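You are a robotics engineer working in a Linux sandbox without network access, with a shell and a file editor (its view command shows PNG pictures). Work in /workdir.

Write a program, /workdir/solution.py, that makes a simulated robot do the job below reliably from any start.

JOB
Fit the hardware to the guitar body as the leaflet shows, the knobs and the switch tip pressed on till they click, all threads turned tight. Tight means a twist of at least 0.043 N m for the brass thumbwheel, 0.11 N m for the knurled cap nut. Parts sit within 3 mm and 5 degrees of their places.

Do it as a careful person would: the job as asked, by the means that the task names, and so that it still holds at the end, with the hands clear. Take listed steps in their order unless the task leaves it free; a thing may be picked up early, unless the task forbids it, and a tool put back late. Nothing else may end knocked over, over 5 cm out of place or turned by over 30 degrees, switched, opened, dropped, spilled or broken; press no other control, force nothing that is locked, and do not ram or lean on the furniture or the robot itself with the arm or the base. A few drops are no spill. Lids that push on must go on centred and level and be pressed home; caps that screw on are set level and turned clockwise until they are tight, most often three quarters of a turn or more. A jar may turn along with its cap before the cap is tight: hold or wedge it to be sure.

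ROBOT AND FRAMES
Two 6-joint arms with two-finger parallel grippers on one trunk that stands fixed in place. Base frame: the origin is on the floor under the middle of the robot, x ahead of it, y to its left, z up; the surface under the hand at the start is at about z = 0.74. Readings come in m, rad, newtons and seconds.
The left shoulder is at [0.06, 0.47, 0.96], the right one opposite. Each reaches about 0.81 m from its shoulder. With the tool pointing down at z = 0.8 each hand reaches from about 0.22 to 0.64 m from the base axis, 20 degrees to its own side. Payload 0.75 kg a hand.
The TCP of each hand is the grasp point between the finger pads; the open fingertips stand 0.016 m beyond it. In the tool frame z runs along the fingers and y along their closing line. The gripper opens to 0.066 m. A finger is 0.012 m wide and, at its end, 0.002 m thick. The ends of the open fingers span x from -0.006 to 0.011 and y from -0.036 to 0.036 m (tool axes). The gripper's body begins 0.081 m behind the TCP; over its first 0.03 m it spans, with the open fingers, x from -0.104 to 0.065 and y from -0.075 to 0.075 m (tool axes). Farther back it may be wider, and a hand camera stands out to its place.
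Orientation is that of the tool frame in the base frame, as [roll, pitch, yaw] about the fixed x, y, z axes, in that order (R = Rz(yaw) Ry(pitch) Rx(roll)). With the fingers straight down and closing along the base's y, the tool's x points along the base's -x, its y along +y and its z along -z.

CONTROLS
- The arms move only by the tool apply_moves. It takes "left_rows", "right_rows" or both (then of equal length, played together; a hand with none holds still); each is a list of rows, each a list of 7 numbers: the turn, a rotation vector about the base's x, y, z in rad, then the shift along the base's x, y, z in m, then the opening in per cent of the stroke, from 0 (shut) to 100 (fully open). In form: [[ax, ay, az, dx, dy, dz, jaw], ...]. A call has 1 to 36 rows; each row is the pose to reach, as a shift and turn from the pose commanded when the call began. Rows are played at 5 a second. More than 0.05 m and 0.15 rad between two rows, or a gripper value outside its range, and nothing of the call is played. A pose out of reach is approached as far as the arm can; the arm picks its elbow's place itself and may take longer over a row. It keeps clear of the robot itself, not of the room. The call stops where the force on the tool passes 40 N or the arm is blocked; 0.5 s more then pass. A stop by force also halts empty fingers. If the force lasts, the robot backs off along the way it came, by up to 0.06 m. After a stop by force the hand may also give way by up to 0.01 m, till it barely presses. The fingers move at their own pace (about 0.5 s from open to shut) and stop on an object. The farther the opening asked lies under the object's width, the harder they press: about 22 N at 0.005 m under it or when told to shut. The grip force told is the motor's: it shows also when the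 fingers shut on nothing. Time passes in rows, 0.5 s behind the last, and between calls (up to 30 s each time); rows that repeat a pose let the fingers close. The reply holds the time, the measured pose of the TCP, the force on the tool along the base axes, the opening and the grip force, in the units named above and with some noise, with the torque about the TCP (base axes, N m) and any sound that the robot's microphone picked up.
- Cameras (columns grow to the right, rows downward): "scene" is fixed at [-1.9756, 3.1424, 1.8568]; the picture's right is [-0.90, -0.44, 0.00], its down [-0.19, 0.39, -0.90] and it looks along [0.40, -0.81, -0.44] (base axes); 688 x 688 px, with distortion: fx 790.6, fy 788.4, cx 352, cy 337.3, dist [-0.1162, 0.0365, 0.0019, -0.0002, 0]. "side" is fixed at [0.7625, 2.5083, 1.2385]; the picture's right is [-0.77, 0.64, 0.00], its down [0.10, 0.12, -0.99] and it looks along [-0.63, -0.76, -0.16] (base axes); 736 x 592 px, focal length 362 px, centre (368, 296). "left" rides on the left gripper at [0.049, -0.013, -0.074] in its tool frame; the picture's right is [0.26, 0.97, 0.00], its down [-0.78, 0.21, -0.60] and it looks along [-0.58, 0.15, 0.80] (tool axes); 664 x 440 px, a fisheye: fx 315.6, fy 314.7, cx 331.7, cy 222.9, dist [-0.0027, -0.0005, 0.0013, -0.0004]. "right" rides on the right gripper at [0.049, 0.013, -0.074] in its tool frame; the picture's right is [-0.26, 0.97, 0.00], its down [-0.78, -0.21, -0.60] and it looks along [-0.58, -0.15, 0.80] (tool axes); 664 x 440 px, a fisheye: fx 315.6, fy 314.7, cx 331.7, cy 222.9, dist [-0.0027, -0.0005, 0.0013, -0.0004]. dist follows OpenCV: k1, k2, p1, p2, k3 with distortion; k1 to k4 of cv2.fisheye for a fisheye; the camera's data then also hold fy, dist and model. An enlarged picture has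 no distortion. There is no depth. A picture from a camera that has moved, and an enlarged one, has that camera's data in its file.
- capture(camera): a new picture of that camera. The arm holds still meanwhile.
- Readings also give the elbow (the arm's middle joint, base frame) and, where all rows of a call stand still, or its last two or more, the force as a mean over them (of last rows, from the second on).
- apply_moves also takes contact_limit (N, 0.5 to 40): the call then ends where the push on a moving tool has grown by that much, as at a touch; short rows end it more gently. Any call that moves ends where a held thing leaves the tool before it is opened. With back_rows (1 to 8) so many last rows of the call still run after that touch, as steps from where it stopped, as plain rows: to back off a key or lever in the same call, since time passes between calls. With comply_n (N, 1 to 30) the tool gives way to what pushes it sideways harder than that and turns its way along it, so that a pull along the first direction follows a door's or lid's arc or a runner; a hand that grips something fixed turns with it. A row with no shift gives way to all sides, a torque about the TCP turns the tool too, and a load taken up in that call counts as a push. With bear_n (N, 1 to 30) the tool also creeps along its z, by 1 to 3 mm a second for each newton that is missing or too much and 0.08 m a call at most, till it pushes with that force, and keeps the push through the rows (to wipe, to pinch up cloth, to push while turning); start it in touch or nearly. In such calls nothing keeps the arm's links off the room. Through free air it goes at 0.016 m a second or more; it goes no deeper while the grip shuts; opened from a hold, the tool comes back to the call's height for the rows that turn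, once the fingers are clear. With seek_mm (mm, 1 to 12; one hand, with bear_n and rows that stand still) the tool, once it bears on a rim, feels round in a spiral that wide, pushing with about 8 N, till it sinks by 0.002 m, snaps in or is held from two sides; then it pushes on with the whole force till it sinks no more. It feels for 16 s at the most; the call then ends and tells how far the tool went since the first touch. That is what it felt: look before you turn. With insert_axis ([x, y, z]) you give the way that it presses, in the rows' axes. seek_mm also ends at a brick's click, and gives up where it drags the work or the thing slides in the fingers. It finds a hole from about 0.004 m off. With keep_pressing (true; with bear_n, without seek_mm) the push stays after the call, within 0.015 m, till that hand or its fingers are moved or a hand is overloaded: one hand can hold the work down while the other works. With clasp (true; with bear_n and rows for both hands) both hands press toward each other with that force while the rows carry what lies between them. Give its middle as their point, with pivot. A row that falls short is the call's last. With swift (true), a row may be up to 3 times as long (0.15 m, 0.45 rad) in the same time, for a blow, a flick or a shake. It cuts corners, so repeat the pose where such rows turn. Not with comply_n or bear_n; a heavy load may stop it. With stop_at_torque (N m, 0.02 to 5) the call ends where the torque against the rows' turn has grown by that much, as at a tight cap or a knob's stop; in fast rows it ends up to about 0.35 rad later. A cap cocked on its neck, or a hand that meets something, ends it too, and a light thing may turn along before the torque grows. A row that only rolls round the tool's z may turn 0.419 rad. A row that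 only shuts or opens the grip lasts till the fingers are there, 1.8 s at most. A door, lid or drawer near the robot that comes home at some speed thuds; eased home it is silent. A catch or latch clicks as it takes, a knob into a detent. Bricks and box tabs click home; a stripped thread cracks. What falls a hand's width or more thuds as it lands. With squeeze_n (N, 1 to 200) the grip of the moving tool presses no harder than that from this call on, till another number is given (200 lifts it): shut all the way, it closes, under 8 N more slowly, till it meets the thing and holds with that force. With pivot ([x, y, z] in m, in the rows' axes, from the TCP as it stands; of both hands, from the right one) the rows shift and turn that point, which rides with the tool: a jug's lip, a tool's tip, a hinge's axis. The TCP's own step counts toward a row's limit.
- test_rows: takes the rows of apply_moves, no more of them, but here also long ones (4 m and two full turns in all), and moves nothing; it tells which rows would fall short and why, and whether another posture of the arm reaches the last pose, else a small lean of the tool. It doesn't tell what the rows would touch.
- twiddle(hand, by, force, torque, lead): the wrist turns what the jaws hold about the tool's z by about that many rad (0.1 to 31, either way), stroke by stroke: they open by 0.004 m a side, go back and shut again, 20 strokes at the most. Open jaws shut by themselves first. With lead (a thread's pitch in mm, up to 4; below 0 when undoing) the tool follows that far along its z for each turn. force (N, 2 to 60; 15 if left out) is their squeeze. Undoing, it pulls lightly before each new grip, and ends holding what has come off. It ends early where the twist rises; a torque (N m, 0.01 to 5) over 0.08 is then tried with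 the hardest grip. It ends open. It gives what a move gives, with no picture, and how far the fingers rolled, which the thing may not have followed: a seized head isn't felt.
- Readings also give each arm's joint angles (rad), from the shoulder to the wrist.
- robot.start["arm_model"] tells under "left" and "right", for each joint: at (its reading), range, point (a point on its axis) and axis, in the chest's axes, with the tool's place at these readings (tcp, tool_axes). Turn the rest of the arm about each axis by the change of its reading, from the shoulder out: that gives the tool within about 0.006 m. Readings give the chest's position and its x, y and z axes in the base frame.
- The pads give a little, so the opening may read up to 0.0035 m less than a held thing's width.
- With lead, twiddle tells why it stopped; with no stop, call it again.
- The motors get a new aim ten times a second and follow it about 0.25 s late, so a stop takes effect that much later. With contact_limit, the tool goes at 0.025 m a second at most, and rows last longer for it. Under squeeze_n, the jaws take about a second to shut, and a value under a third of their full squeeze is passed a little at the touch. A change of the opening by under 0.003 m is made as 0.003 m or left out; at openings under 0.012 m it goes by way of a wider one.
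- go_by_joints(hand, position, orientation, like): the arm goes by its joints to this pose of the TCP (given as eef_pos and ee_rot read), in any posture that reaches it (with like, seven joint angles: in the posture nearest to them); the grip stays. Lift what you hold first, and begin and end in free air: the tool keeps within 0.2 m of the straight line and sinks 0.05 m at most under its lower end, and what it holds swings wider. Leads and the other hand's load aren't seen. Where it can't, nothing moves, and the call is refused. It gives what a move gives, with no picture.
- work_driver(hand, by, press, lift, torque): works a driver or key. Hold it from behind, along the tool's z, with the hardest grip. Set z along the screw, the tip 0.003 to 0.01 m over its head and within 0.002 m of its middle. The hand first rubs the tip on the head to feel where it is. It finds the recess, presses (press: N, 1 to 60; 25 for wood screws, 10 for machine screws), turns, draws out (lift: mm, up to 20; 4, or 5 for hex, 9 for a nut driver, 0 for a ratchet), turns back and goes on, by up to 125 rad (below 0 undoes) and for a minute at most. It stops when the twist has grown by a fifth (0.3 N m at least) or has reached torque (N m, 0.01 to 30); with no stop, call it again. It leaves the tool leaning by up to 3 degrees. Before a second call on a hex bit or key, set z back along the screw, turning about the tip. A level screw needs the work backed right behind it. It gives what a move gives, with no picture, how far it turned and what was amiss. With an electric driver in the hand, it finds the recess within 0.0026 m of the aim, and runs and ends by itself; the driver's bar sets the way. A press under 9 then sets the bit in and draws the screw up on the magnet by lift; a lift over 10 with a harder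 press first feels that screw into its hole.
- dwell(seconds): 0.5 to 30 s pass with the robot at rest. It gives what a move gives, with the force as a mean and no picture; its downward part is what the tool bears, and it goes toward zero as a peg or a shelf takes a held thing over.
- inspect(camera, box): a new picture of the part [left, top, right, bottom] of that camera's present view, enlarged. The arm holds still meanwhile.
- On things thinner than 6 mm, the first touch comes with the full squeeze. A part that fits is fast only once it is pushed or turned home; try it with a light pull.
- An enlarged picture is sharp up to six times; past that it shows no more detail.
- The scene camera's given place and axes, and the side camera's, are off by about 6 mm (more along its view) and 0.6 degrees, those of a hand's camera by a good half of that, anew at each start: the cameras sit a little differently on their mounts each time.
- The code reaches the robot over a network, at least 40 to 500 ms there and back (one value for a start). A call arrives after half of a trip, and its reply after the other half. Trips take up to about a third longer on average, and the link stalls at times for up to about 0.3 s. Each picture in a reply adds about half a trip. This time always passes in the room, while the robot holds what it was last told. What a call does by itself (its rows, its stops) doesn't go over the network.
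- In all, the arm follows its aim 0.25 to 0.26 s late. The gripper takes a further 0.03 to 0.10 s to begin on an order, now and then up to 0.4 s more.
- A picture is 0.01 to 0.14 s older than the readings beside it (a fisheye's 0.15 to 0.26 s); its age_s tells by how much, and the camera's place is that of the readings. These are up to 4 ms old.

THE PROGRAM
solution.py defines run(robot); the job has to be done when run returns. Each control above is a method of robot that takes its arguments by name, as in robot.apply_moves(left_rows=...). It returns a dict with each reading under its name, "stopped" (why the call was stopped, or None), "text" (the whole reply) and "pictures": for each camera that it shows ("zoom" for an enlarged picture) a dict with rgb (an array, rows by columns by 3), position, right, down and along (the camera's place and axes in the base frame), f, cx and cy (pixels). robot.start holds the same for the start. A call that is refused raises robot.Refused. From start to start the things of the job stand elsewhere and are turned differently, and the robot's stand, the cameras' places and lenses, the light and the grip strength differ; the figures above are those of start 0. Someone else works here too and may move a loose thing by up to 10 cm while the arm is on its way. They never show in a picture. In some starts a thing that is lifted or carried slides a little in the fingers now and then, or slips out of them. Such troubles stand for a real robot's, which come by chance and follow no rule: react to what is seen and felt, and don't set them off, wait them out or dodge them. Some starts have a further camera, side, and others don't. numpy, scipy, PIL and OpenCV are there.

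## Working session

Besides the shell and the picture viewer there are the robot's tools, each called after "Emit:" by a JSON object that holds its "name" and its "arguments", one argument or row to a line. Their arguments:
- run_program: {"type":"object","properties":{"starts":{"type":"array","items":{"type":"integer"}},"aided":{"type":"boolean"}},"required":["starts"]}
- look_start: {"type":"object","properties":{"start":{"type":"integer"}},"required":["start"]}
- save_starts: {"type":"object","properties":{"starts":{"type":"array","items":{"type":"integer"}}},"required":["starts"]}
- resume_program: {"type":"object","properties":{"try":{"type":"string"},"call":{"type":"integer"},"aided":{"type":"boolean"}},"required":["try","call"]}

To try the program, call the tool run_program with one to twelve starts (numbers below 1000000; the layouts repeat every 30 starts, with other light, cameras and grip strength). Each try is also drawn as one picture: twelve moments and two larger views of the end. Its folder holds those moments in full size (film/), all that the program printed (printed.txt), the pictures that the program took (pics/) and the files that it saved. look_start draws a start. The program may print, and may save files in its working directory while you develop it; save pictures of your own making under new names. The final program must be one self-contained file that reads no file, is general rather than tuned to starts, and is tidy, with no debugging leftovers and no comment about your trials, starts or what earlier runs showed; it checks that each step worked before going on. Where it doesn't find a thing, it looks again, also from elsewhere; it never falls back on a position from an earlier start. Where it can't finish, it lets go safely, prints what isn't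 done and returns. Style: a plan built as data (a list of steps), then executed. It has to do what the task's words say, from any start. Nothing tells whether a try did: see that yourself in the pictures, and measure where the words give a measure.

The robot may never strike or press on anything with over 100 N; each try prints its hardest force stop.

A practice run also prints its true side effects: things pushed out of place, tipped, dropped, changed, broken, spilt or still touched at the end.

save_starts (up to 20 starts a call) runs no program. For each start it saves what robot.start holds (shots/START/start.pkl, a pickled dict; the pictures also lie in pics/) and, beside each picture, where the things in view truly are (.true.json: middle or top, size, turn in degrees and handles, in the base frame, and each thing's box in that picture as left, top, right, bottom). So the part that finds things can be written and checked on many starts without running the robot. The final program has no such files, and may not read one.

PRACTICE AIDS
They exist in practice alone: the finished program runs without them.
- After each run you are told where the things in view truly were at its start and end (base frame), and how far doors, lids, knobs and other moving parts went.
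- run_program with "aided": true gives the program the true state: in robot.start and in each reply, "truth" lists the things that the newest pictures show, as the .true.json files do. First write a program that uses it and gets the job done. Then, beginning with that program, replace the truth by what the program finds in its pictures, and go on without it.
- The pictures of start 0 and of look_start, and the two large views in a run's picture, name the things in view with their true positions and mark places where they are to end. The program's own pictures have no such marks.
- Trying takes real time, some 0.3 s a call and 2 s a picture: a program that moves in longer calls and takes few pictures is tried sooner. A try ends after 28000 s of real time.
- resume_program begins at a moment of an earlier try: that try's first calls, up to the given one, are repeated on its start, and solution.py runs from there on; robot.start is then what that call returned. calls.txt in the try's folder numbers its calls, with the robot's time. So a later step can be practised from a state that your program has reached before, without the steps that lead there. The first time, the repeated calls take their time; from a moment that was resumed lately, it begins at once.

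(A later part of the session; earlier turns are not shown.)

```bash
cd /workdir && cat src/80_job.py
```

```text
# ---------------------------------------------------------------- looking about and handling parts
# Poses are given for the right arm and mirrored for the left one.

PARKED = (0.28, -0.40, -0.15, 0.0)
SURVEY_VIEWS = [(0.30, -0.40, -0.25, 0.0), (0.57, -0.45, 0.0, -0.3), (0.47, -0.30, -0.25, 0.3),
                (0.32, -0.25, -0.25, 0.3), (0.27, -0.05, -0.25, 0.3)]
SEARCH_VIEWS = [(0.32, -0.06, -0.2, 0.0), (0.42, -0.2, 0.0, 0.8), (0.26, -0.15, -0.25, 0.5)]
GUITAR_VIEWS = [(0.0, 0.0, 0.13, 0.17), (0.2, 1.2, 0.09, 0.17), (0.6, 0.3, 0.02, 0.15)]
GUITAR_FEATURES = np.array([(-120, -120, 0), (50, -110, 20), (50, 110, 0), (-100, 30, 0), (-50, 110, 0)]) * MM
GOOD_MERIT, POOR_MERIT = 0.6, 0.38


class Bench:
    """Both arms, and what they know of the table."""

    def __init__(self, robot):
        self.robot = robot
        self.arms = {side: Arm(robot, side) for side in ("left", "right")}
        self.tracker = Tracker(list(self.arms.values()))
        self.scene = Scene(self.tracker)
        self.arm = None
        self.failed_grasps, self.false_parts = [], []
        self.kept_clear = np.zeros(GRID_X.shape, bool)

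    def view(self, arm, x, y, lean, azimuth):
        return leaning((x, y * arm.mirror, 1.0), lean, azimuth * arm.mirror)

    def park(self, arm):
        arm.rise()
        arm.jump(self.view(arm, *PARKED))

    def use(self, side):
        """Work with one arm; the other one gets out of its way."""
        if self.arm not in (None, self.arms[side]):
            self.park(self.arm)
        self.arm = self.arms[side]
        return self.arm

    def wide_picture(self, tool):
        arm = self.arm
        if arm.jaw < STROKE:
            arm.rise()
            arm.grip(STROKE, 2)
        arm.travel(arm.drawn_in(tool))
        return arm.look()

    def search_guitar(self):
        """Find the guitar by its outline, wherever it lies."""
        for view in SEARCH_VIEWS:
            picture = self.wide_picture(self.view(self.arm, *view))
            for place, guess in guitar_guesses(picture)[:12:4]:
                self.tracker.restart(place)
                if self.tracker.observe(self.arm, picture, guess) is not None:
                    return
        raise Trouble("the guitar body can't be found")

    def glance_at_guitar(self, *in_the_way):
        """The guitar's pose as the arm sees it from where it is, past some parts; or None."""
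        arm = self.arm
        picture = arm.look(carry(self.tracker.guitar, GUITAR_FEATURES))
        for part in list(in_the_way) + ([arm.held.seen_from(arm.tool)] if arm.held else []):
            picture.blockers.append(carry(inverse(arm.camera), part.envelope))
        self.tracker.loosen(0.1 * MM, 0.03 * DEG)
        guitar = self.tracker.observe(arm, picture)
        if guitar is None:
            spread = self.tracker.spread.copy()
            self.tracker.loosen(6 * MM, 2 * DEG)
            guitar = self.tracker.observe(arm, picture)
            if guitar is None:
                self.tracker.spread = spread
        return guitar

    def study_guitar(self, views=GUITAR_VIEWS):
        """Look at the guitar from several sides, which also tells the arm's joint errors."""
        arm = self.arm
        for lean, azimuth, ahead, distance in views:
            middle = carry(self.tracker.guitar, GUITAR_FEATURES.mean(0))
            tool = leaning(middle, lean, azimuth * arm.mirror) @ pose((ahead, 0, -distance))
            arm.travel(arm.drawn_in(pose(X * max(0, 0.3 - tool[0, 3])) @ tool))
            if self.glance_at_guitar() is None:
                self.search_guitar()

    def survey(self):
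        return [self.wide_picture(self.view(self.arm, *view)) for view in SURVEY_VIEWS]

    def look_about(self, place):
        """Chart the neighbourhood of a place anew."""
        azimuth = self.arm.bearing(place)
        tools = [leaning((*place[:2], 1.0), -0.1, azimuth + twist) @ pose(0.1 * X) for twist in (0.6, -0.6)]
        self.scene.update([self.wide_picture(pose(X * max(0, 0.27 - tool[0, 3])) @ tool) for tool in tools])

    def candidate(self, kind):
        """The loose part of a kind to go for: of sure ones that on the guitar or the nearest, else the surest."""
        def rank(part):
            misses = sum(norm((part.middle - place)[:2]) < 12 * MM for place in self.false_parts)
            on_table = part.middle[2] < TABLE_Z + BODY_HEIGHT - CAVITY_DEPTH / 2
            distance = norm(part.middle - self.arms[kind.side].shoulder)
            return max(0, GOOD_MERIT - part.merit) + 0.15 * misses, on_table, distance

        return min((part for part in self.scene.loose if part.kind is kind), key=rank, default=None)

    def find(self, kind, choose):
        """A loose part of a kind, examined closely. choose(part) gives the grasp to look from, if any."""
        for side in sorted(self.arms, key=lambda side: side != kind.side) * 2:
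            for guess in islice(iter(lambda: self.candidate(kind), None), 3):
                part = self.examine(guess, choose(guess))
                if part is None:
                    self.false_parts.append(guess.middle)
                    self.look_about(guess.middle)
                elif part.kind is kind:
                    return part
            self.use(side)
            self.scene.update(self.survey())
        raise Trouble(f"no {kind.name} can be found")

    def any_grasp(self, part):
        """Take up the arm that best reaches a part, and give its best grasp if it has one."""
        room = Room(self.scene.heights(part))
        sides = sorted(self.arms, key=lambda side: side != part.kind.side)
        for side in sides:
            for grasp in room.grasps(self.arms[side], part, self.failed_grasps):
                self.use(side)
                return grasp
        self.use(min(sides, key=lambda side: norm(part.middle - self.arms[side].shoulder)))
        return None

    def hover(self, tool):
        return self.arm.drawn_in(Room(self.scene.heights()).hover(tool))

    def close_picture(self, part, tool):
        arm = self.arm
        arm.jaw = STROKE
        arm.travel(self.hover(tool))
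        return arm.look(part.surroundings(12 * MM))

    def from_aside(self, part, azimuth, leans):
        """Tool poses at a part, one from either side of an azimuth, over which the arm can hover."""
        for twist in (1.1, -1.1):
            tools = (leaning(part.middle + Z * 8 * MM, lean, azimuth + twist) @ pose(-Z * FINGER_TIP)
                     for lean in leans)
            yield from islice((tool for tool in tools if self.arm.reaches(raised(tool, HOVER))), 1)

    def examine(self, guess, grasp):
        """What really lies where a part was seen, or None; doubtful cases get more views."""
        if grasp:
            self.use(guess.kind.side)
        grasp = grasp or self.any_grasp(guess) or Grasp(LEANS[-5], self.arm.bearing(guess.middle) - guess.heading)
        floors = self.scene.floors_at(guess)
        pictures = [self.close_picture(guess, grasp.tool(guess))]
        pool = readings(pictures[0], guess, floors, 10 * MM)[:3]
        part = pool[0]
        uneven = len(floors) > 1 and guess.kind is not WHEEL
        if part.merit > POOR_MERIT and (part.tilt > 8 * DEG or part.merit < GOOD_MERIT or uneven):
            for tool in self.from_aside(part, guess.heading + grasp.twist, LEANS[LEANS >= 0]):
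                pictures.append(self.close_picture(part, tool))
                pool += readings(pictures[-1], guess, floors, 10 * MM)[:2]
            part = agreed(pictures, pool)
        self.scene.loose = [other for other in self.scene.loose if other is not guess]
        if part.merit < POOR_MERIT:
            return None
        self.scene.loose.append(part)
        return part

    def pick(self, part, grasp):
        """Take a part and lift it. Returns whether that worked."""
        arm, seen = self.arm, part
        way = difference(self.hover(grasp.tool(part)), arm.tool)
        if norm(way[:3]) > 8 * MM or norm(way[3:]) > 0.12:
            picture = self.close_picture(part, grasp.tool(part))
            seen = refined(picture, slid(picture, part, part.kind.edges, 3 * MM), (1.5 * MM, 2.5 * DEG))
            if seen.merit < min(POOR_MERIT, part.merit - 0.25):
                return False
        tool = grasp.tool(seen)
        arm.grip(grasp.opening(seen), 2)
        arm.move(arm.drawn_in(raised(tool, 0.7 * HOVER)), 12 * MM)
        miss = arm.settle(tool, 1.2 * MM, 0.8 * MM)
        if norm(miss[:3]) < 3.5 * MM:
            arm.grip(0)
        if not -4 * MM < arm.width - seen.width < 2 * MM:
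            self.failed_grasps.append(tool)
            self.let_go(grasp.opening(seen))
            return False
        self.scene.loose.remove(part)
        arm.held = grasp.held(seen, arm.tool)
        self.leave_if_stuck()
        arm.move(arm.drawn_in(raised(arm.tool, 0.04)), 12 * MM)
        self.look_in_hand()
        return True

    def leave_if_stuck(self):
        """Let go of a held part that is fast on a pin, rather than pull the guitar up by it."""
        arm = self.arm
        part = arm.held.seen_from(arm.tool)
        pins = carry(self.tracker.guitar, [pin.place for pin in PINS.values()])
        if part.kind.round and any(norm((part.middle - pin)[:2]) < 5 * MM for pin in pins) and arm.holds_fast():
            self.let_go()
            self.scene.loose.append(part)
            raise Stuck(f"the {part.kind.name} is fast on a pin")

    def look_in_hand(self):
        arm = self.arm
        part = arm.held.seen_from(arm.tool)
        seen = in_hand(arm.look(part.surroundings(5 * MM)), part, arm.tool)
        if seen.merit > POOR_MERIT:
            arm.held = seen.seen_from(inverse(arm.tool))

    def let_go(self, opening=None):
        """Ease off, open the fingers a little and lift the hand clear."""
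        arm = self.arm
        at_ease = arm.aim(arm.joints, 0)
        arm.play([at_ease])
        arm.held, arm.jaw = None, opening or min(arm.width + 10 * MM, STROKE)
        self.tracker.loosen(1 * MM, 0.3 * DEG)
        arm.play([at_ease] * 3)
        arm.move(arm.drawn_in(raised(arm.tool, HOVER)), 10 * MM)

    def put_down(self, lean=None):
        """Put the held part on a bare place, with a lean of the hand or else as upright as it can be."""
        arm = self.arm
        if lean is None:
            lean = np.arctan2(-arm.held.frame[0, 2], -arm.held.frame[2, 2])
            lean = np.clip(lean, LEANS[0], LEANS[-1]) if abs(lean) < 65 * DEG else 0.0
        tool = Room(self.scene.heights()).put_down(arm, arm.held, lean, self.kept_clear)
        if tool is None:
            raise Trouble(f"there is no room for the {arm.held.kind.name}")
        arm.travel(arm.drawn_in(raised(tool, 15 * MM)))
        arm.move(raised(tool, -1 * MM), 5 * MM)
        part = arm.held.seen_from(arm.tool)
        self.let_go()
        self.scene.loose.append(part)

    def restage(self, part):
        """Move a part to a handy place, and nearer to upright if it is not."""
        self.any_grasp(part)
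        arm, room = self.arm, Room(self.scene.heights(part))
        righting = [(grasp, righting_lean(part, grasp))
                    for grasp in room.grasps(arm, part, self.failed_grasps,
                                             lambda grasp: righting_lean(part, grasp) is not None)
                    if room.crowding(grasp.tool(part), grasp.opening(part)) < 8]
        plain = [(grasp, grasp.lean) for grasp in islice(room.grasps(arm, part, self.failed_grasps), 12)]
        if not plain or abs(plain[0][0].askew(part)) > 35 * DEG:
            tool = room.rake(arm, part)
            if tool is not None:
                return self.rake(part, tool)
        for grasp, lean in righting + plain:
            if room.put_down(arm, grasp.held(part, grasp.tool(part)), lean, self.kept_clear) is not None:
                if self.pick(part, grasp):
                    self.put_down(None if part.tilt < 50 * DEG else lean)
                return None
        raise Trouble(f"the {part.kind.name} can't be moved")

    def rake(self, part, tool):
        """Drag a part nearer with the fingertips, from a pose at which they touch it."""
        arm = self.arm
        arm.travel(arm.drawn_in(raised(tool, HOVER)))
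        arm.grip(RAKE_OPENING, 3)
        arm.settle(arm.drawn_in(raised(tool, 8 * MM)), 2 * MM, tries=3)
        arm.move(arm.drawn_in(raised(tool, -4 * MM)), 4 * MM)
        arm.move(pose(-unit(tool[:3, 2] * (1, 1, 0)) * RAKE_WAY) @ raised(tool, -4 * MM), 6 * MM)
        arm.move(raised(arm.tool, HOVER), 10 * MM)
        self.look_about(part.middle)
```

```bash
cd /workdir && cat src/00_head.py src/35_parts.py src/36_colour.py src/37_recognise.py
```

```text
"""Fit the hardware to the guitar body, following the leaflet.

All lengths are in metres unless they are multiplied by MM; poses are 4 x 4 matrices.
"""
from contextlib import suppress
from dataclasses import dataclass, replace
from itertools import islice, product
from typing import Callable

import cv2
import numpy as np
from scipy.ndimage import gaussian_filter1d
from scipy.spatial.transform import Rotation

MM = 0.001
DEG = np.pi / 180
X, Y, Z = np.eye(3)
DOWN = np.diag([-1.0, 1.0, -1.0])
TABLE_Z = 0.74


class Trouble(Exception):
    """A step did not work out."""


class Stuck(Trouble):
    """A part that was to be lifted sits fast on its pin."""


# ---------------------------------------------------------------- geometry

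def unit(v):
    v = np.asarray(v, float)
    return v / np.maximum(np.linalg.norm(v, axis=-1, keepdims=True), 1e-12)


def norm(v):
    return float(np.linalg.norm(v))


def turn(vector):
    """Rotation matrix of a rotation vector."""
    return cv2.Rodrigues(np.array(vector, float))[0]


def turn_vector(matrix):
    sine = (matrix[(2, 0, 1), (1, 2, 0)] - matrix[(1, 2, 0), (2, 0, 1)]) / 2
    cosine = (np.trace(matrix[:3, :3]) - 1) / 2
    if cosine < -0.9:
        return Rotation.from_matrix(matrix[:3, :3]).as_rotvec()
    return sine / np.sinc(np.arctan2(norm(sine), cosine) / np.pi)


def turn_onto(a, b):
    """The shortest rotation that takes the direction a to the direction b."""
    axis = np.cross(unit(a), unit(b))
    return turn(unit(axis) * np.arctan2(norm(axis), unit(a) @ unit(b)))


def angle_between(a, b):
    return float(np.arccos(np.clip(unit(a) @ unit(b), -1, 1)))


def wrap(angle):
    return (angle + np.pi) % (2 * np.pi) - np.pi


def pose(place=(0, 0, 0), rotation=None):
    out = np.eye(4)
    out[:3, 3] = place
    if rotation is not None:
        out[:3, :3] = rotation[:3, :3]
    return out


def flat_pose(x, y, z, yaw=0.0):
    return pose((x, y, z), turn(Z * yaw))


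def yaw_of(frame):
    return float(np.arctan2(frame[1, 0], frame[0, 0]))


def inverse(frame):
    return pose(-frame[:3, :3].T @ frame[:3, 3], frame[:3, :3].T)


def carry(frame, points):
    return np.asarray(points, float) @ frame[:3, :3].T + frame[:3, 3]


def nudged(frame, step):
    """The frame shifted by step[:3] and turned about its own origin by step[3:], in outer axes."""
    return pose(frame[:3, 3] + step[:3], turn(step[3:]) @ frame[:3, :3])


def difference(target, frame):
    """The step with which nudged() takes the frame to the target."""
    return np.r_[target[:3, 3] - frame[:3, 3], turn_vector(target[:3, :3] @ frame[:3, :3].T)]


def raised(frame, height):
    return pose(frame[:3, 3] + Z * height, frame)


def circle(centre, radius, angles):
    out = np.c_[np.cos(angles), np.sin(angles), np.zeros(len(angles))]
    return np.asarray(centre, float) + radius * out


def around(count):
    return np.arange(count) * 2 * np.pi / count


# ---------------------------------------------------------------- the loose parts
# A part's frame lies in the middle of its foot, with z up and x along its length.

def lathe(*profile):
    """Points on a turned part, from pairs of radius and height in mm."""
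    return np.vstack([circle(Z * z, radius, around(32)) for radius, z in profile]) * MM


def slab(half_length, half_width, corner, height, chamfer):
    """Points on a block with round corners, from its sizes in mm."""
    quarter = np.linspace(-1, 1, 7) * np.pi / 4
    return np.vstack([circle((x * (half_length - corner), y * (half_width - corner), z),
                             corner - inset, np.arctan2(y, x) + quarter)
                      for inset, z in ((0, 0), (0, height - chamfer), (chamfer, height))
                      for x in (1, -1) for y in (1, -1)]) * MM


@dataclass(eq=False)
class Kind:
    """A kind of part. Its rings are circles on its top or foot: x, height and radius in mm.

    The fingertips stay at grip_height over its foot. A crest stands up between a bar's holes."""
    name: str
    side: str
    colours: list
    solid: np.ndarray
    rings: list
    grip_height: float
    crest: float = 0.0

    def __post_init__(self):
        self.half_length, self.half_width, self.height = self.solid.max(0)
        self.round = self.half_length < 1.1 * self.half_width
        self.middle = Z * self.height / 2

    def outline(self, frame):
        """Its outline at a pose in the camera frame. Chrome flanks mirror the table and hardly show."""
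        from_above = unit(inverse(frame)[:3, 3])[2] > 0.4
        solid = self.solid[self.solid[:, 2] > 0] if self.crest and from_above else self.solid
        return silhouette_edges(solid, frame, 60, ANY)

    def marks(self, frame):
        """Those of its rings that face the camera."""
        out, eye = NO_EDGES, inverse(frame)[:3, 3]
        for x, height, radius in self.rings:
            centre = np.array([x, 0, height]) * MM
            if unit(eye - centre)[2] * (1 if height else -1) > 0.25:
                out += ring_edges(centre, radius * MM, around(12 if radius < 5 else 20), ANY)
        return out

    def edges(self, frame):
        return self.outline(frame) + self.marks(frame)

    def top(self):
        """Only its top, for when the rest is sunk in."""
        return replace(self, solid=self.solid[self.solid[:, 2] > 0])

    def attitudes(self, yaw):
        """The ways in which it can come to rest, upright ones first."""
        if self.round:
            return ([np.eye(3)] + [turn(X * np.pi)] * (self is not WHEEL)
                    + [turn(Z * angle) @ turn(Y * np.pi / 2) for angle in around(12)])
        return [turn(Z * (yaw + twist * DEG)) @ turn(X * roll * DEG)
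                for roll in (0, 90, -90, 180)[:3 if self.crest else 4] for twist in (0, -6, 6)]

    def resting(self, place, rotation, floor):
        """Its pose with its middle over a place and its lowest point on a floor."""
        frame = pose(np.r_[place[:2], 0] - rotation @ self.middle, rotation)
        return raised(frame, floor - carry(frame, self.solid)[:, 2].min())


PICKUP_SOLID = slab(43.1, 17.5, 5, 25, 1)
POLES = [(10.3 * i, 25.6, 2.4) for i in np.arange(6) - 2.5]

WHEEL = Kind("thumbwheel", "right", ["gold"], lathe((9.1, 0), (9.55, 0.5), (9.55, 6.9), (9.1, 7.4)),
             [(0, z, radius) for z in (0, 7.4) for radius in (3.58, 9.1)], 1 * MM)
NUT = Kind("cap nut", "right", ["chrome"], lathe((9, 0), (8.8, 9.7), (8, 11.2), (3.7, 12.8)),
           [(0, 0, 3.3)], 2 * MM)
KNOB = Kind("knob", "right", ["black"], lathe((11.36, 0), (11.4, 13.6), (10.2, 15.3), (5.8, 16.4)),
            [(0, 0, 3.3)], 3.5 * MM)
TIP = Kind("switch tip", "right", ["cream"], lathe((5.5, 0), (5.6, 12.6), (4.8, 15), (2.7, 16.6)),
           [(0, 0, 2.3)], 3 * MM)
BRIDGE = Kind("bridge", "left", ["chrome", "cream", "gold"], slab(44, 6.9, 6.89, 9, 0.7),
              [(x, z, 2.8) for x in (-37, 37) for z in (0, 9)], 1.5 * MM, 5 * MM)
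TAILPIECE = Kind("tailpiece", "left", ["chrome", "cream", "gold"], slab(51, 8.75, 8.74, 11.7, 0.8),
                 [(x, z, 3.3) for x in (-41, 41) for z in (0, 11.7)], 2 * MM, 3.3 * MM)
CREAM_PICKUP = Kind("cream pickup", "left", ["cream"], PICKUP_SOLID, POLES, 14.5 * MM)
BLACK_PICKUP = Kind("black pickup", "left", ["black"], PICKUP_SOLID, POLES, 14.5 * MM)
LOOKALIKES = [[CREAM_PICKUP], [BLACK_PICKUP], [TAILPIECE, BRIDGE], [KNOB], [WHEEL], [NUT, TIP]]


@dataclass(eq=False)
class Part:
    """A part at a pose, and how well the pictures bear that out."""
    kind: Kind
    frame: np.ndarray
    merit: float = 1.0

    @property
    def middle(self):
        return carry(self.frame, self.kind.middle)

    @property
    def solid(self):
        return carry(self.frame, self.kind.solid)

    @property
    def envelope(self):
        """A convex solid that takes in its crest, too."""
        crest = self.kind.solid[self.kind.solid[:, 2] > 0] * (0.68, 0.8, 1) + Z * self.kind.crest
        return carry(self.frame, np.vstack([self.kind.solid, crest]))

    @property
    def tilt(self):
        return angle_between(self.frame[:3, 2], Z)

    @property
    def lying(self):
        return bool(abs(self.frame[2, 2]) < 0.6)

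    @property
    def heading(self):
        """The azimuth of the line across which it is gripped; any will do for a standing round part."""
        if self.kind.round:
            return float(np.arctan2(self.frame[1, 2], self.frame[0, 2])) if self.lying else 0.0
        return yaw_of(self.frame)

    @property
    def width(self):
        return self.kind.height + self.kind.crest / 2 if self.lying and not self.kind.round else (
            2 * self.kind.half_width)

    def seen_from(self, frame):
        return Part(self.kind, frame @ self.frame, self.merit)

    def surroundings(self, margin):
        """Points that frame the part for an enlarged picture."""
        return np.vstack([self.solid[::4] + margin * way for way in (X, -X, Y, -Y)])


# ---------------------------------------------------------------- colours
# A tone is the logarithm of green, of red over green and of blue over green, less the cloth's.

COLOURS = {"cloth": (0, 0, 0), "cream": (0.65, 0.28, -0.01), "chrome": (0.6, 0.245, 0.11),
           "black": (-0.58, 0.25, 0.125), "gold": (0.3, 0.46, -0.63), "board": (0.3, 0.44, -0.21),
           "body": (0.03, 0.66, -0.15), "flank": (-0.45, 0.81, -0.6)}
TONE_SCALE = np.array([0.3, 0.06, 0.06], np.float32)


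def tones(rgb):
    red, green, blue = np.moveaxis(np.log(rgb + 4), -1, 0)
    return np.stack([green, red - green, blue - green], -1)


def cloth_tone(picture):
    """The tone of the cloth, which is the greenest thing on the table."""
    x, y = np.meshgrid(np.arange(0.22, 0.75, 0.01), np.arange(-0.55, 0.55, 0.01))
    seen, pixels = picture.sight(np.c_[x.ravel(), y.ravel(), np.full(x.size, TABLE_Z)])
    samples = tones(picture.colours(pixels[seen][None], cv2.GaussianBlur(picture.image, (0, 0), 1.5))[0])
    return np.median(samples[samples[:, 1] < np.percentile(samples[:, 1], 15) + 0.12], 0)


def colour_shares(rgb, cloth):
    """For each of the COLOURS, how much every pixel looks like it."""
    scaled = (tones(rgb) - cloth) / TONE_SCALE
    likeness = np.array([1 / (1 + ((scaled - np.float32(tone) / TONE_SCALE) ** 2).sum(-1))
                         for tone in COLOURS.values()], np.float32)
    likeness *= likeness * likeness
    return dict(zip(COLOURS, likeness / likeness.sum(0)))


# ---------------------------------------------------------------- parts in close pictures

def colour_match(picture, part):
    """How much of what is in view of a part has its colours."""
    solid = part.solid[::3]
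    seen, pixels = picture.sight(np.vstack([part.middle + share * (solid - part.middle)
                                            for share in (0.3, 0.55, 0.8)]))
    if not seen.any():
        return 0.0
    shares = colour_shares(picture.colours(pixels[seen][None])[0], picture.cloth)
    return float(sum(shares[colour] for colour in part.kind.colours).mean())


def refined(picture, part, spread, axes=np.eye(4), reaches=(6, 4, 3, 2, 1.5, 1)):
    """A part fitted to a picture. spread holds the doubts of its place and its turn in the given axes."""
    to_camera = inverse(picture.camera)
    start = to_camera @ part.frame
    fit = fit_edges(picture, part.kind.edges, start, start, spread_of(*spread, to_camera @ axes),
                    reaches, faint=2.0)
    fixed = spread_of(0.01 * MM, 0.01 * DEG)
    outline, marks = (fit_edges(picture, edges_at, fit.frame, fit.frame, fixed, [1], faint)
                      for edges_at, faint in ((part.kind.outline, 2.0), (part.kind.marks, 3.5)))
    part = Part(part.kind, picture.camera @ fit.frame)
    part.merit = outline.share * min(1, outline.matched / 15)
    if marks.matched + marks.missed:
        part.merit += (0.6 if part.kind.round else 1.0) * (marks.share - 0.5)
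    part.merit *= min(1, 0.2 + 2.5 * colour_match(picture, part))
    return part


def slid(picture, part, edges_at, reach):
    """A part moved, level and within reach, to where its edges fit a picture best."""
    seen = inverse(picture.camera) @ part.frame
    middle = carry(seen, part.kind.middle)
    swing, merit = best_shift(picture, edges_at(seen).seen_from(seen), reach / norm(middle), 6.0)
    eye, ray = picture.camera[:3, 3], picture.camera[:3, :3] @ swing @ middle
    shift = eye + ray * (part.middle[2] - eye[2]) / ray[2] - part.middle
    return Part(part.kind, pose(shift) @ part.frame, merit)


def settled(picture, part, uneven=0.0):
    """A part fitted to a picture as resting on a floor, which may be uneven by some height."""
    rolls = part.kind.round and part.lying
    tilt = 15 * DEG if uneven else 3 * DEG if rolls else 0.7 * DEG
    part = refined(picture, part, ((4 * MM, 4 * MM, (0.7 if part.kind.round else 1.3) * MM + uneven / 2),
                                   (tilt, tilt, 12 * DEG if rolls else 4 * DEG)))
    part.merit -= 0.12 * bool(uneven)
    return part


def likelihood(part):
    return part.merit + 0.06 * (part.tilt < 5 * DEG)


def readings(picture, guess, floors, reach):
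    """What may lie near a guess in a close picture, on one of the floors: the likeliest parts."""
    found = []
    for kind in [NUT, TIP] if guess.kind in (NUT, TIP) else [guess.kind]:
        trials = [Part(kind, kind.resting(guess.middle, rotation, floors[0]))
                  for rotation in kind.attitudes(yaw_of(guess.frame))]
        trials = ([slid(picture, trials[0], kind.outline, reach)]
                  + sorted((slid(picture, trial, kind.edges, reach) for trial in trials),
                           key=lambda trial: -trial.merit - 1.0 * (trial.tilt < DEG))[:5])
        for trial in trials:
            ray = trial.middle - picture.camera[:3, 3]
            for floor in floors:
                found.append(settled(picture, Part(kind, pose(ray * (floor - floors[0]) / ray[2]) @ trial.frame)))
            if len(floors) > 1:
                found.append(settled(picture, trial, np.ptp(floors)))
    return sorted(found, key=likelihood)[::-1]


def agreed(pictures, parts):
    """The one of several parts that fits all the pictures best."""
    def checked(part):
        fits = [refined(picture, part, (1 * MM, 3 * DEG), reaches=(4, 3, 2, 1)) for picture in pictures]
        middle = np.mean([fit.middle for fit in fits], 0)
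        step = np.mean([difference(fit.frame, part.frame) for fit in fits], 0)
        scatter = max(norm(fit.middle - middle) for fit in fits)
        return Part(part.kind, nudged(part.frame, step), np.mean([fit.merit for fit in fits]) - 30 * scatter)

    return max(map(checked, parts), key=likelihood)


def in_hand(picture, part, tool):
    """A held part fitted to a picture, allowing for its having slid or swung in the fingers."""
    steady = refined(picture, part, ((1 * MM, 0.4 * MM, 1.3 * MM), np.array([0.7, 3, 0.7]) * DEG), tool)
    if steady.merit > (0.8 if part.kind.round else 1.1):
        return steady
    pinch = carry(tool, (PAD_X, 0, FINGER_TIP - 4 * MM))
    swung = [part.seen_from(pose(pinch) @ pose(rotation=turn(tool[:3, 1] * swing * DEG)) @ pose(-pinch))
             for swing in (0, 7, -7, 15, -15)]
    trials = [slid(picture, Part(trial.kind, raised(trial.frame, -drop * MM)), trial.kind.edges, 1.5 * MM)
              for trial in swung for drop in (-3, 0, 3, 6)]
    moved = [refined(picture, trial, ((1.5 * MM, 0.4 * MM, 2.5 * MM), np.array([1, 6, 1]) * DEG), tool)
             for trial in sorted(trials, key=lambda trial: -trial.merit)[:3]]
    return max([steady] + moved, key=lambda fit: fit.merit + 0.1 * (fit is steady))
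```

```bash
cd /workdir && cat src/55_chart.py src/65_scene.py src/70_grasp.py
```

```text
# ---------------------------------------------------------------- the table from above

CELL = 2 * MM
GRID_X, GRID_Y = np.meshgrid(np.arange(0.12, 0.92, CELL), np.arange(-0.74, 0.74, CELL), indexing="ij")
GRID_CORNER = np.array([GRID_X[0, 0], GRID_Y[0, 0]])
CORNERS = np.array([(1, 1), (-1, 1), (-1, -1), (1, -1)])
BOARD_OUTLINE = CORNERS * (72, 58) * MM
BOARD_HEIGHT = 10 * MM
IN_ZONE = (abs(GRID_Y) < 0.62) & (GRID_X > 0.16) & (GRID_X < 0.9)


def cells_of(points):
    """Row and column of the cells under points, kept within the grid."""
    index = np.round((np.asarray(points)[..., :2] - GRID_CORNER) / CELL).astype(int)
    return tuple(np.moveaxis(np.clip(index, 0, np.array(GRID_X.shape) - 1), -1, 0))


def painted(layer, polygon, value=1, corner=GRID_CORNER):
    """Fill a polygon on a layer whose first cell lies at the corner."""
    points = np.round((polygon[:, 1::-1] - corner[::-1]) / CELL * 16).astype(np.int32)
    return cv2.fillPoly(layer, [points], value, shift=4)


def footprint(polygon, margin=0.0):
    return grown(painted(np.zeros(GRID_X.shape, np.uint8), polygon), margin) > 0


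def grown(layer, margin):
    size = 2 * int(round(margin / CELL)) + 1
    return cv2.dilate(layer, cv2.getStructuringElement(cv2.MORPH_ELLIPSE, (size, size)))


def shadow(solid):
    """The outline of a convex solid from above."""
    return solid[cv2.convexHull(np.float32(solid[:, :2]), returnPoints=False).ravel(), :2]


def placed(outline, frame):
    return outline @ frame[:2, :2].T + frame[:2, 3]


class Chart:
    """How much of each colour pictures show at each cell, at the heights given for the cells."""

    def __init__(self, pictures, heights):
        points = np.stack(np.broadcast_arrays(GRID_X, GRID_Y, heights), -1).reshape(-1, 3)
        total = np.zeros(GRID_X.shape, np.float32)
        self.shares = {colour: total.copy() for colour in COLOURS}
        for picture in pictures:
            seen, pixels = picture.sight(points)
            distance = np.linalg.norm(points - picture.camera[:3, 3], axis=1)
            weight = np.float32(seen * (0.3 / distance) ** 6).reshape(total.shape)
            total += weight
            smooth = cv2.GaussianBlur(picture.image, (0, 0), 0.7)
            for colour, share in colour_shares(smooth, picture.cloth).items():
                self.shares[colour] += weight * picture.colours(pixels.reshape(*total.shape, 2), share)
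        self.seen = total > 0.01
        for share in self.shares.values():
            share *= self.seen / (total + 1e-9)

    def matches(self, colours, outline, yaws, free, gap, stride=1, seen=0.8):
        """Places on free cells where colours fill an outline and end there: rows of merit, x, y, yaw."""
        layer = np.dstack([sum(self.shares[colour] for colour in colours), np.float32(self.seen)])
        blur = max(3, int(np.ptp(outline, axis=0).min() / 3 / CELL))
        likely = free & (cv2.blur(layer[..., 0], (blur, blur)) > 0.3)
        centres = np.argwhere(likely[::stride, ::stride])[:30000] * stride
        if not len(centres):
            return np.zeros((0, 4))
        count = int((np.linalg.norm(outline, axis=1).max() + gap) / CELL) + 5
        inside = painted(np.zeros((2 * count + 1,) * 2, np.uint8), outline, 1, np.full(2, -count * CELL))
        probes = [np.argwhere(mask) - count
                  for mask in (inside, grown(inside, gap + 6 * MM) - grown(inside, gap))]
        probes = [np.random.default_rng(0).permutation(cells)[:160 * stride] for cells in probes]
        merits = []
        for yaw in yaws:
            means = []
            for cells, least in zip(probes, (seen, seen / 2)):
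                spots = np.float32(centres[:, None] + placed(cells, flat_pose(0, 0, 0, yaw)))
                share, known = cv2.remap(layer, spots[..., 1], spots[..., 0], cv2.INTER_NEAREST).mean(1).T
                means.append(share / np.maximum(known, least))
            merits.append(means[0] - means[1])
        rows = np.c_[np.max(merits, 0), GRID_CORNER + CELL * centres, np.take(yaws, np.argmax(merits, 0))]
        return rows[np.argsort(-rows[:, 0])]

    def parts(self, floor, free, shallow):
        """The parts on the free cells, big ones first. Black ones are looked for on shallow cells only."""
        found, free = [], free.copy()
        for kinds in LOOKALIKES:
            cells = free & shallow if kinds[0].colours == ["black"] else free
            rows = [(*row, kind) for kind in kinds for row in self.matches(
                kind.colours, shadow(kind.solid), [0] if kind.round else around(60)[:30], cells,
                kind.height / 5)]
            for merit, x, y, yaw, kind in sorted(rows, key=lambda row: -row[0]):
                if merit > (0.3 if kind.round else 0.5) and free[cells_of((x, y))]:
                    part = Part(kind, flat_pose(x, y, floor[cells_of((x, y))], yaw), merit)
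                    if kind.crest:
                        yellow = self.shares["gold"] + self.shares["board"] + self.shares["cream"]
                        saddles = yellow[footprint(shadow(part.solid))].mean()
                        part.kind = BRIDGE if saddles > 0.15 else TAILPIECE
                    found.append(part)
                    free &= ~footprint(shadow(part.solid), 3 * MM + kind.height / 3)
        return found

    def foreign(self, known):
        """The cells of things that are too big or too far out to be parts, apart from known ones."""
        strange = np.uint8((self.shares["cloth"] < 0.3) & ~known)
        strange = cv2.morphologyEx(strange, cv2.MORPH_OPEN, np.ones((7, 7), np.uint8))
        _, labels, sizes, _ = cv2.connectedComponentsWithStats(strange)
        big = sizes[labels, cv2.CC_STAT_AREA] * CELL ** 2 > 0.015
        return (strange > 0) & (big | np.isin(labels, labels[~IN_ZONE]))


# ---------------------------------------------------------------- what lies where

PEGS = np.array([(x, y, 0) for x in (-45, 0, 45) for y in (-30, 0, 30) if x or y]) * MM
PEG_RADIUS, PEG_HEIGHT = 7 * MM, 6 * MM
NEAR_DECK = (GRID_X < 0.22) & (abs(GRID_Y) < 0.35)     # the deck on which the arms stand
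DECK_Z = 0.845


def cylinder(foot, radius, height):
    return np.vstack([circle(foot + Z * z, radius, around(12)) for z in (0, height)])


class Scene:
    """The guitar with its fitted parts, the peg board, the loose parts and what else is in the way."""

    def __init__(self, tracker):
        self.tracker = tracker
        self.board = None
        self.loose = []
        self.foreign = np.zeros(GRID_X.shape, bool)

    @property
    def guitar(self):
        return self.tracker.guitar

    def floor(self):
        """The height at each cell of what a part would rest on."""
        floor = np.full(GRID_X.shape, TABLE_Z)
        if self.board is not None:
            floor[footprint(placed(BOARD_OUTLINE, self.board))] = TABLE_Z + BOARD_HEIGHT
        floor[footprint(placed(BODY_OUTLINE, self.guitar))] = TABLE_Z + BODY_HEIGHT
        return floor - self.cavities(-2 * MM) * CAVITY_DEPTH

    def cavities(self, margin):
        return np.any([footprint(placed(place[:2] + (CAVITY_HALF + margin) * CORNERS, self.guitar))
                       for place in CAVITIES.values()], 0)

    def pegs(self):
        return [] if self.board is None else list(carry(raised(self.board, BOARD_HEIGHT), PEGS))

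    def fixtures(self):
        """Convex solids of all that stands on the guitar."""
        solids = [cylinder(pin.place, pin.base_radius, pin.base_height) for pin in PINS.values()]
        solids += [solid for pin in PINS.values() for solid in pin_solids(pin)]
        return [carry(self.guitar, solid) for solid in solids + [part.envelope for part in self.tracker.fitted]]

    def heights(self, without=None):
        """The height at each cell of the highest thing there."""
        heights = self.floor()
        solids = [part.envelope for part in self.loose if part is not without] + self.fixtures()
        solids += [cylinder(peg, PEG_RADIUS, PEG_HEIGHT) for peg in self.pegs()]
        for solid in sorted(solids, key=lambda solid: solid[:, 2].max()):
            painted(heights, shadow(solid), solid[:, 2].max())
        return np.maximum(heights, self.foreign * np.where(NEAR_DECK, DECK_Z, TABLE_Z + 0.3))

    def floors_at(self, part):
        """The heights that a part near this place may rest on, the likeliest first."""
        floor = self.floor()
        under = footprint(shadow(part.solid), 2 * MM)
        floors = [floor[cells_of(part.middle)], *np.unique(floor[under])]
        for peg in self.pegs():
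            if norm((peg - part.middle)[:2]) < PEG_RADIUS + part.kind.half_length:
                floors.insert(0 if part.kind is WHEEL else len(floors), peg[2] + PEG_HEIGHT)
        floors += [solid[:, 2].max() for solid in self.fixtures() if (footprint(shadow(solid)) & under).any()][:1]
        foot = part.solid[:, 2].min()
        if foot > floors[0] + 3 * MM and min(abs(foot - floors)) > 1.5 * MM:
            floors.insert(0, foot)
        return list(dict.fromkeys(floors))

    def forget(self, place):
        """Strike out the loose parts at a place."""
        self.loose = [part for part in self.loose if norm((part.middle - place)[:2]) > 12 * MM]

    def update(self, pictures, complete=False):
        """Take in wide pictures. Complete ones show the whole table."""
        body = footprint(placed(BODY_OUTLINE, self.guitar))
        chart = Chart(pictures, TABLE_Z + BOARD_HEIGHT + body * BODY_HEIGHT)
        for merit, x, y, yaw in chart.matches(["board"], BOARD_OUTLINE, around(120)[:60],
                                              IN_ZONE & ~body, 2 * MM, 2, 0.9)[:1]:
            if merit > 0.7:
                self.board = flat_pose(x, y, TABLE_Z, yaw)
        floor = self.floor()
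        if complete:
            self.foreign = chart.foreign(grown(np.uint8(floor > TABLE_Z), 20 * MM) > 0)
        free = IN_ZONE & ~(body & (grown(np.uint8(~body), 18 * MM) > 0))
        free &= grown(np.uint8(self.foreign), 8 * MM) == 0
        for solid in self.fixtures():
            free &= ~footprint(shadow(solid), 9 * MM)
        found = chart.parts(floor, free, ~self.cavities(12 * MM))
        unseen = grown(np.uint8(~chart.seen), 8 * MM)
        self.loose = found + [old for old in self.loose if unseen[cells_of(old.middle)] and all(
            norm((old.middle - new.middle)[:2]) > old.kind.half_length + 5 * MM for new in found)]


# ---------------------------------------------------------------- choosing grasps

HOVER = 28 * MM
LEANS = np.array([-37, -25, -15, -8, 0, 8, 15, 22, 29, 36, 43, 50]) * DEG
FINGERTIP_CORNERS = np.array([(-1, 0, 15), (9, 0, 15)]) * MM
FINGER_BACK = np.array([10.3, 0, 8]) * MM
RAKE_OPENING, RAKE_WAY = 6 * MM, 55 * MM


@dataclass
class Grasp:
    """A lean, an azimuth relative to the part's heading and an offset along it toward the wrist."""
    lean: float
    twist: float
    offset: float = 0.0
    pad_x: float = PAD_X

    def askew(self, part):
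        """By how much the closing fingers will turn the part."""
        return 0.0 if part.kind.round and not part.lying else wrap(2 * self.twist) / 2

    def opening(self, part):
        return part.width + 14 * MM + 0.03 * abs(self.askew(part))

    def pinch(self, part):
        along = turn(Z * (part.heading + self.twist - self.askew(part))) @ X
        return part.middle - self.offset * along

    def tool(self, part):
        point, bottom = self.pinch(part), part.solid[:, 2].min()
        if part.lying:
            tips = max(bottom + 1.2 * MM, point[2] - 6 * MM)
        else:
            tips = point[2] - part.kind.middle[2] + part.kind.grip_height
            point[2] = tips + 4 * MM
        tool = leaning(point, self.lean, part.heading + self.twist) @ pose((-self.pad_x, 0, -FINGER_TIP))
        return tool @ pose(Z * (carry(tool, FINGERTIP_CORNERS)[:, 2].min() - tips) / np.cos(self.lean))

    def held(self, part, tool):
        """The part in the frame of a tool that has shut on it, and so centred it and turned it square."""
        held = part.seen_from(inverse(tool))
        pinch = carry(inverse(tool), self.pinch(part))
        if part.kind.round:
            square = turn_onto(held.frame[:3, 2], held.frame[:3, 2] * (1, 0, 1))
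        else:
            across = held.frame[:3, 2 if part.lying else 1]
            square = turn_onto(across, Y * np.sign(across[1]))
        return held.seen_from(pose(pinch * (1, 0, 1), square) @ pose(-pinch))


def grasps_of(part):
    """All grasps of a part, each with a cost that is the higher the less sure it is."""
    if part.kind.round:
        shapes = [(twist, 0, 0) for twist in ((0, np.pi) if part.lying else around(24))]
        shapes += [(end + skew * DEG, 0, 1) for end in (0, np.pi) for skew in (15, -15)] * part.lying
    else:
        shapes = [(end + skew * DEG, offset * MM, offset / 15 + abs(skew) / 12)
                  for end in (0, np.pi) for skew in (0, 15, -15, 30, -30, 42, -42) for offset in (0, 8, 19, 30)]
    return [(cost + abs(lean) * (2 if lean > 0 else 2.5), Grasp(lean, twist, offset))
            for twist, offset, cost in shapes for lean in LEANS]


class Room:
    """The heights of the things on the table, for trying out poses of a hand."""

    def __init__(self, heights):
        self.heights = np.float32(heights)
        self.for_fingers = grown(self.heights, 2 * MM)
        self.surely_solid = -grown(-self.heights, 2 * MM) - 4 * MM
        self.for_body = grown(self.heights, 10 * MM) + 6 * MM

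    def crowding(self, tool, *widths):
        """How many points of the fingers might touch something; infinite if the hand is sure to."""
        body = carry(tool, BODY_POINTS)
        fingers = carry(tool, np.vstack([finger_points(width) for width in widths]))
        if (body[:, 2] < self.for_body[cells_of(body)]).any() or (
                fingers[:, 2] < self.surely_solid[cells_of(fingers)]).any():
            return np.inf
        return np.clip((self.for_fingers[cells_of(fingers)] - fingers[:, 2]) / (3 * MM), 0, 1).sum()

    def hover(self, tool):
        """The lowest pose over a tool pose at which the wide open fingers are clear of everything."""
        lifts = HOVER + np.arange(9) * 8 * MM
        return raised(tool, next((lift for lift in lifts if self.crowding(
            raised(tool, lift - 8 * MM), STROKE, STROKE / 2) < 1), lifts[-1]))

    def grasps(self, arm, part, failed=(), wanted=lambda grasp: True):
        """The grasps of a part that an arm may reach, best first. failed holds tool poses to shun."""
        ranked = []
        for cost, grasp in grasps_of(part):
            tool = grasp.tool(part) if wanted(grasp) else None
            if tool is not None and arm.spare_reach(tool) > 2 * MM:
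                cost += 0.06 * self.crowding(tool, part.width, grasp.opening(part))
                cost += 0.15 * abs(wrap(part.heading + grasp.twist - arm.bearing(part.middle)))
                cost += 0.6 * np.clip(1 - arm.spare_reach(tool) / (12 * MM), 0, 1)
                cost += sum(0.8 for other in failed if norm(difference(other, tool) * (25, 25, 0, 1, 1, 1)) < 0.6)
                ranked.append((cost, grasp))
        return (grasp for cost, grasp in sorted(ranked, key=lambda pair: pair[0])
                if cost < np.inf and arm.reaches(grasp.tool(part)))

    def spins(self, arm, held, seat):
        """The turns about a seat's upright at which an arm can put a held part there, best first."""
        ranked = []
        for spin in around(24 if held.kind.round else 2):
            tool = seat @ flat_pose(0, 0, 0, spin) @ inverse(held.frame)
            if arm.spare_reach(raised(tool, 15 * MM)) > 6 * MM:
                width = 2 * held.kind.half_width
                cost = 0.2 * self.crowding(raised(tool, 2 * MM), width, width + 8 * MM)
                cost += abs(wrap(np.arctan2(-tool[0, 1], tool[1, 1]) - arm.bearing(seat[:3, 3])))
                ranked.append((cost, spin, tool))
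        return (spin for cost, spin, tool in sorted(ranked, key=lambda entry: entry[0])
                if cost < 4 and arm.reaches(tool))

    def spots(self, arm, kind, shunned):
        """Bare places, handy for an arm, where a part can be put down, best first."""
        bare = np.uint8((self.heights < TABLE_Z + MM) & ~shunned)
        space = cv2.distanceTransform(bare, cv2.DIST_L2, 5) * CELL - kind.half_length
        cost = np.hypot(GRID_X - 0.43, GRID_Y + 0.4 * arm.mirror) + 4 * np.maximum(0, 45 * MM - space)
        cost[space < 15 * MM] = np.inf
        for _ in range(6):
            cell = np.unravel_index(cost.argmin(), cost.shape)
            if cost[cell] < np.inf:
                yield np.array([GRID_X[cell], GRID_Y[cell], TABLE_Z])
            cost[np.hypot(GRID_X - GRID_X[cell], GRID_Y - GRID_Y[cell]) < 0.05] = np.inf

    def put_down(self, arm, held, lean, shunned):
        """A tool pose with the given lean that puts a held part on a bare place, or None."""
        def awkwardness(twist):
            part = held.seen_from(leaning((0, 0, 0), lean, twist))
            if held.kind.round:
                return 0.3 * abs(twist) + part.lying * abs(wrap(part.heading - np.pi))
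            return 0.3 * abs(twist) + abs(wrap(2 * part.heading)) / 2

        for spot in self.spots(arm, held.kind, shunned):
            for twist in sorted(np.arange(-6, 7) * 0.4, key=awkwardness):
                rotation = (leaning(spot, lean, arm.bearing(spot) + twist) @ held.frame)[:3, :3]
                tool = held.kind.resting(spot, rotation, TABLE_Z) @ inverse(held.frame)
                tool = raised(tool, max(0, TABLE_Z + MM - carry(tool, FINGERTIP_CORNERS)[:, 2].min()))
                if self.crowding(tool, 2 * held.kind.half_width + 10 * MM) < 1 and arm.reaches(tool, 8 * MM):
                    return tool
        return None

    def rake(self, arm, part):
        """A tool pose with the backs of the fingertips on a part's far edge, to drag it nearer; or None."""
        for lean in LEANS[-4:]:
            for twist in (0, 0.25, -0.25):
                azimuth = arm.bearing(part.middle) + twist
                ahead, along = turn(Z * azimuth) @ X, part.frame[:3, 0] * (not part.kind.round)
                end = part.middle - along * np.copysign(0.8 * part.kind.half_length, along @ ahead)
                edge = end + ahead * part.width / 2 / max(0.5, norm(np.cross(along, ahead)), part.kind.round)
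                tool = leaning((*edge[:2], part.solid[:, 2].max()), lean, azimuth) @ pose(-FINGER_BACK)
                if arm.reaches(tool, 2 * MM) and all(
                        self.crowding(pose(-ahead * way) @ tool, RAKE_OPENING) < 3
                        for way in (0, RAKE_WAY / 2, RAKE_WAY)):
                    return tool
        return None


def righting_lean(part, grasp):
    """The lean at which a grasp puts a part down a quarter turn nearer to upright, if it can."""
    if not part.kind.round or part.tilt < 50 * DEG:
        return None
    swing = np.sign(np.cos(grasp.twist)) if part.lying else -np.sign(grasp.lean)
    lean = np.clip(grasp.lean + swing * np.pi / 2, LEANS[0], LEANS[-1])
    return lean if abs(lean - grasp.lean) > 75 * DEG else None
```

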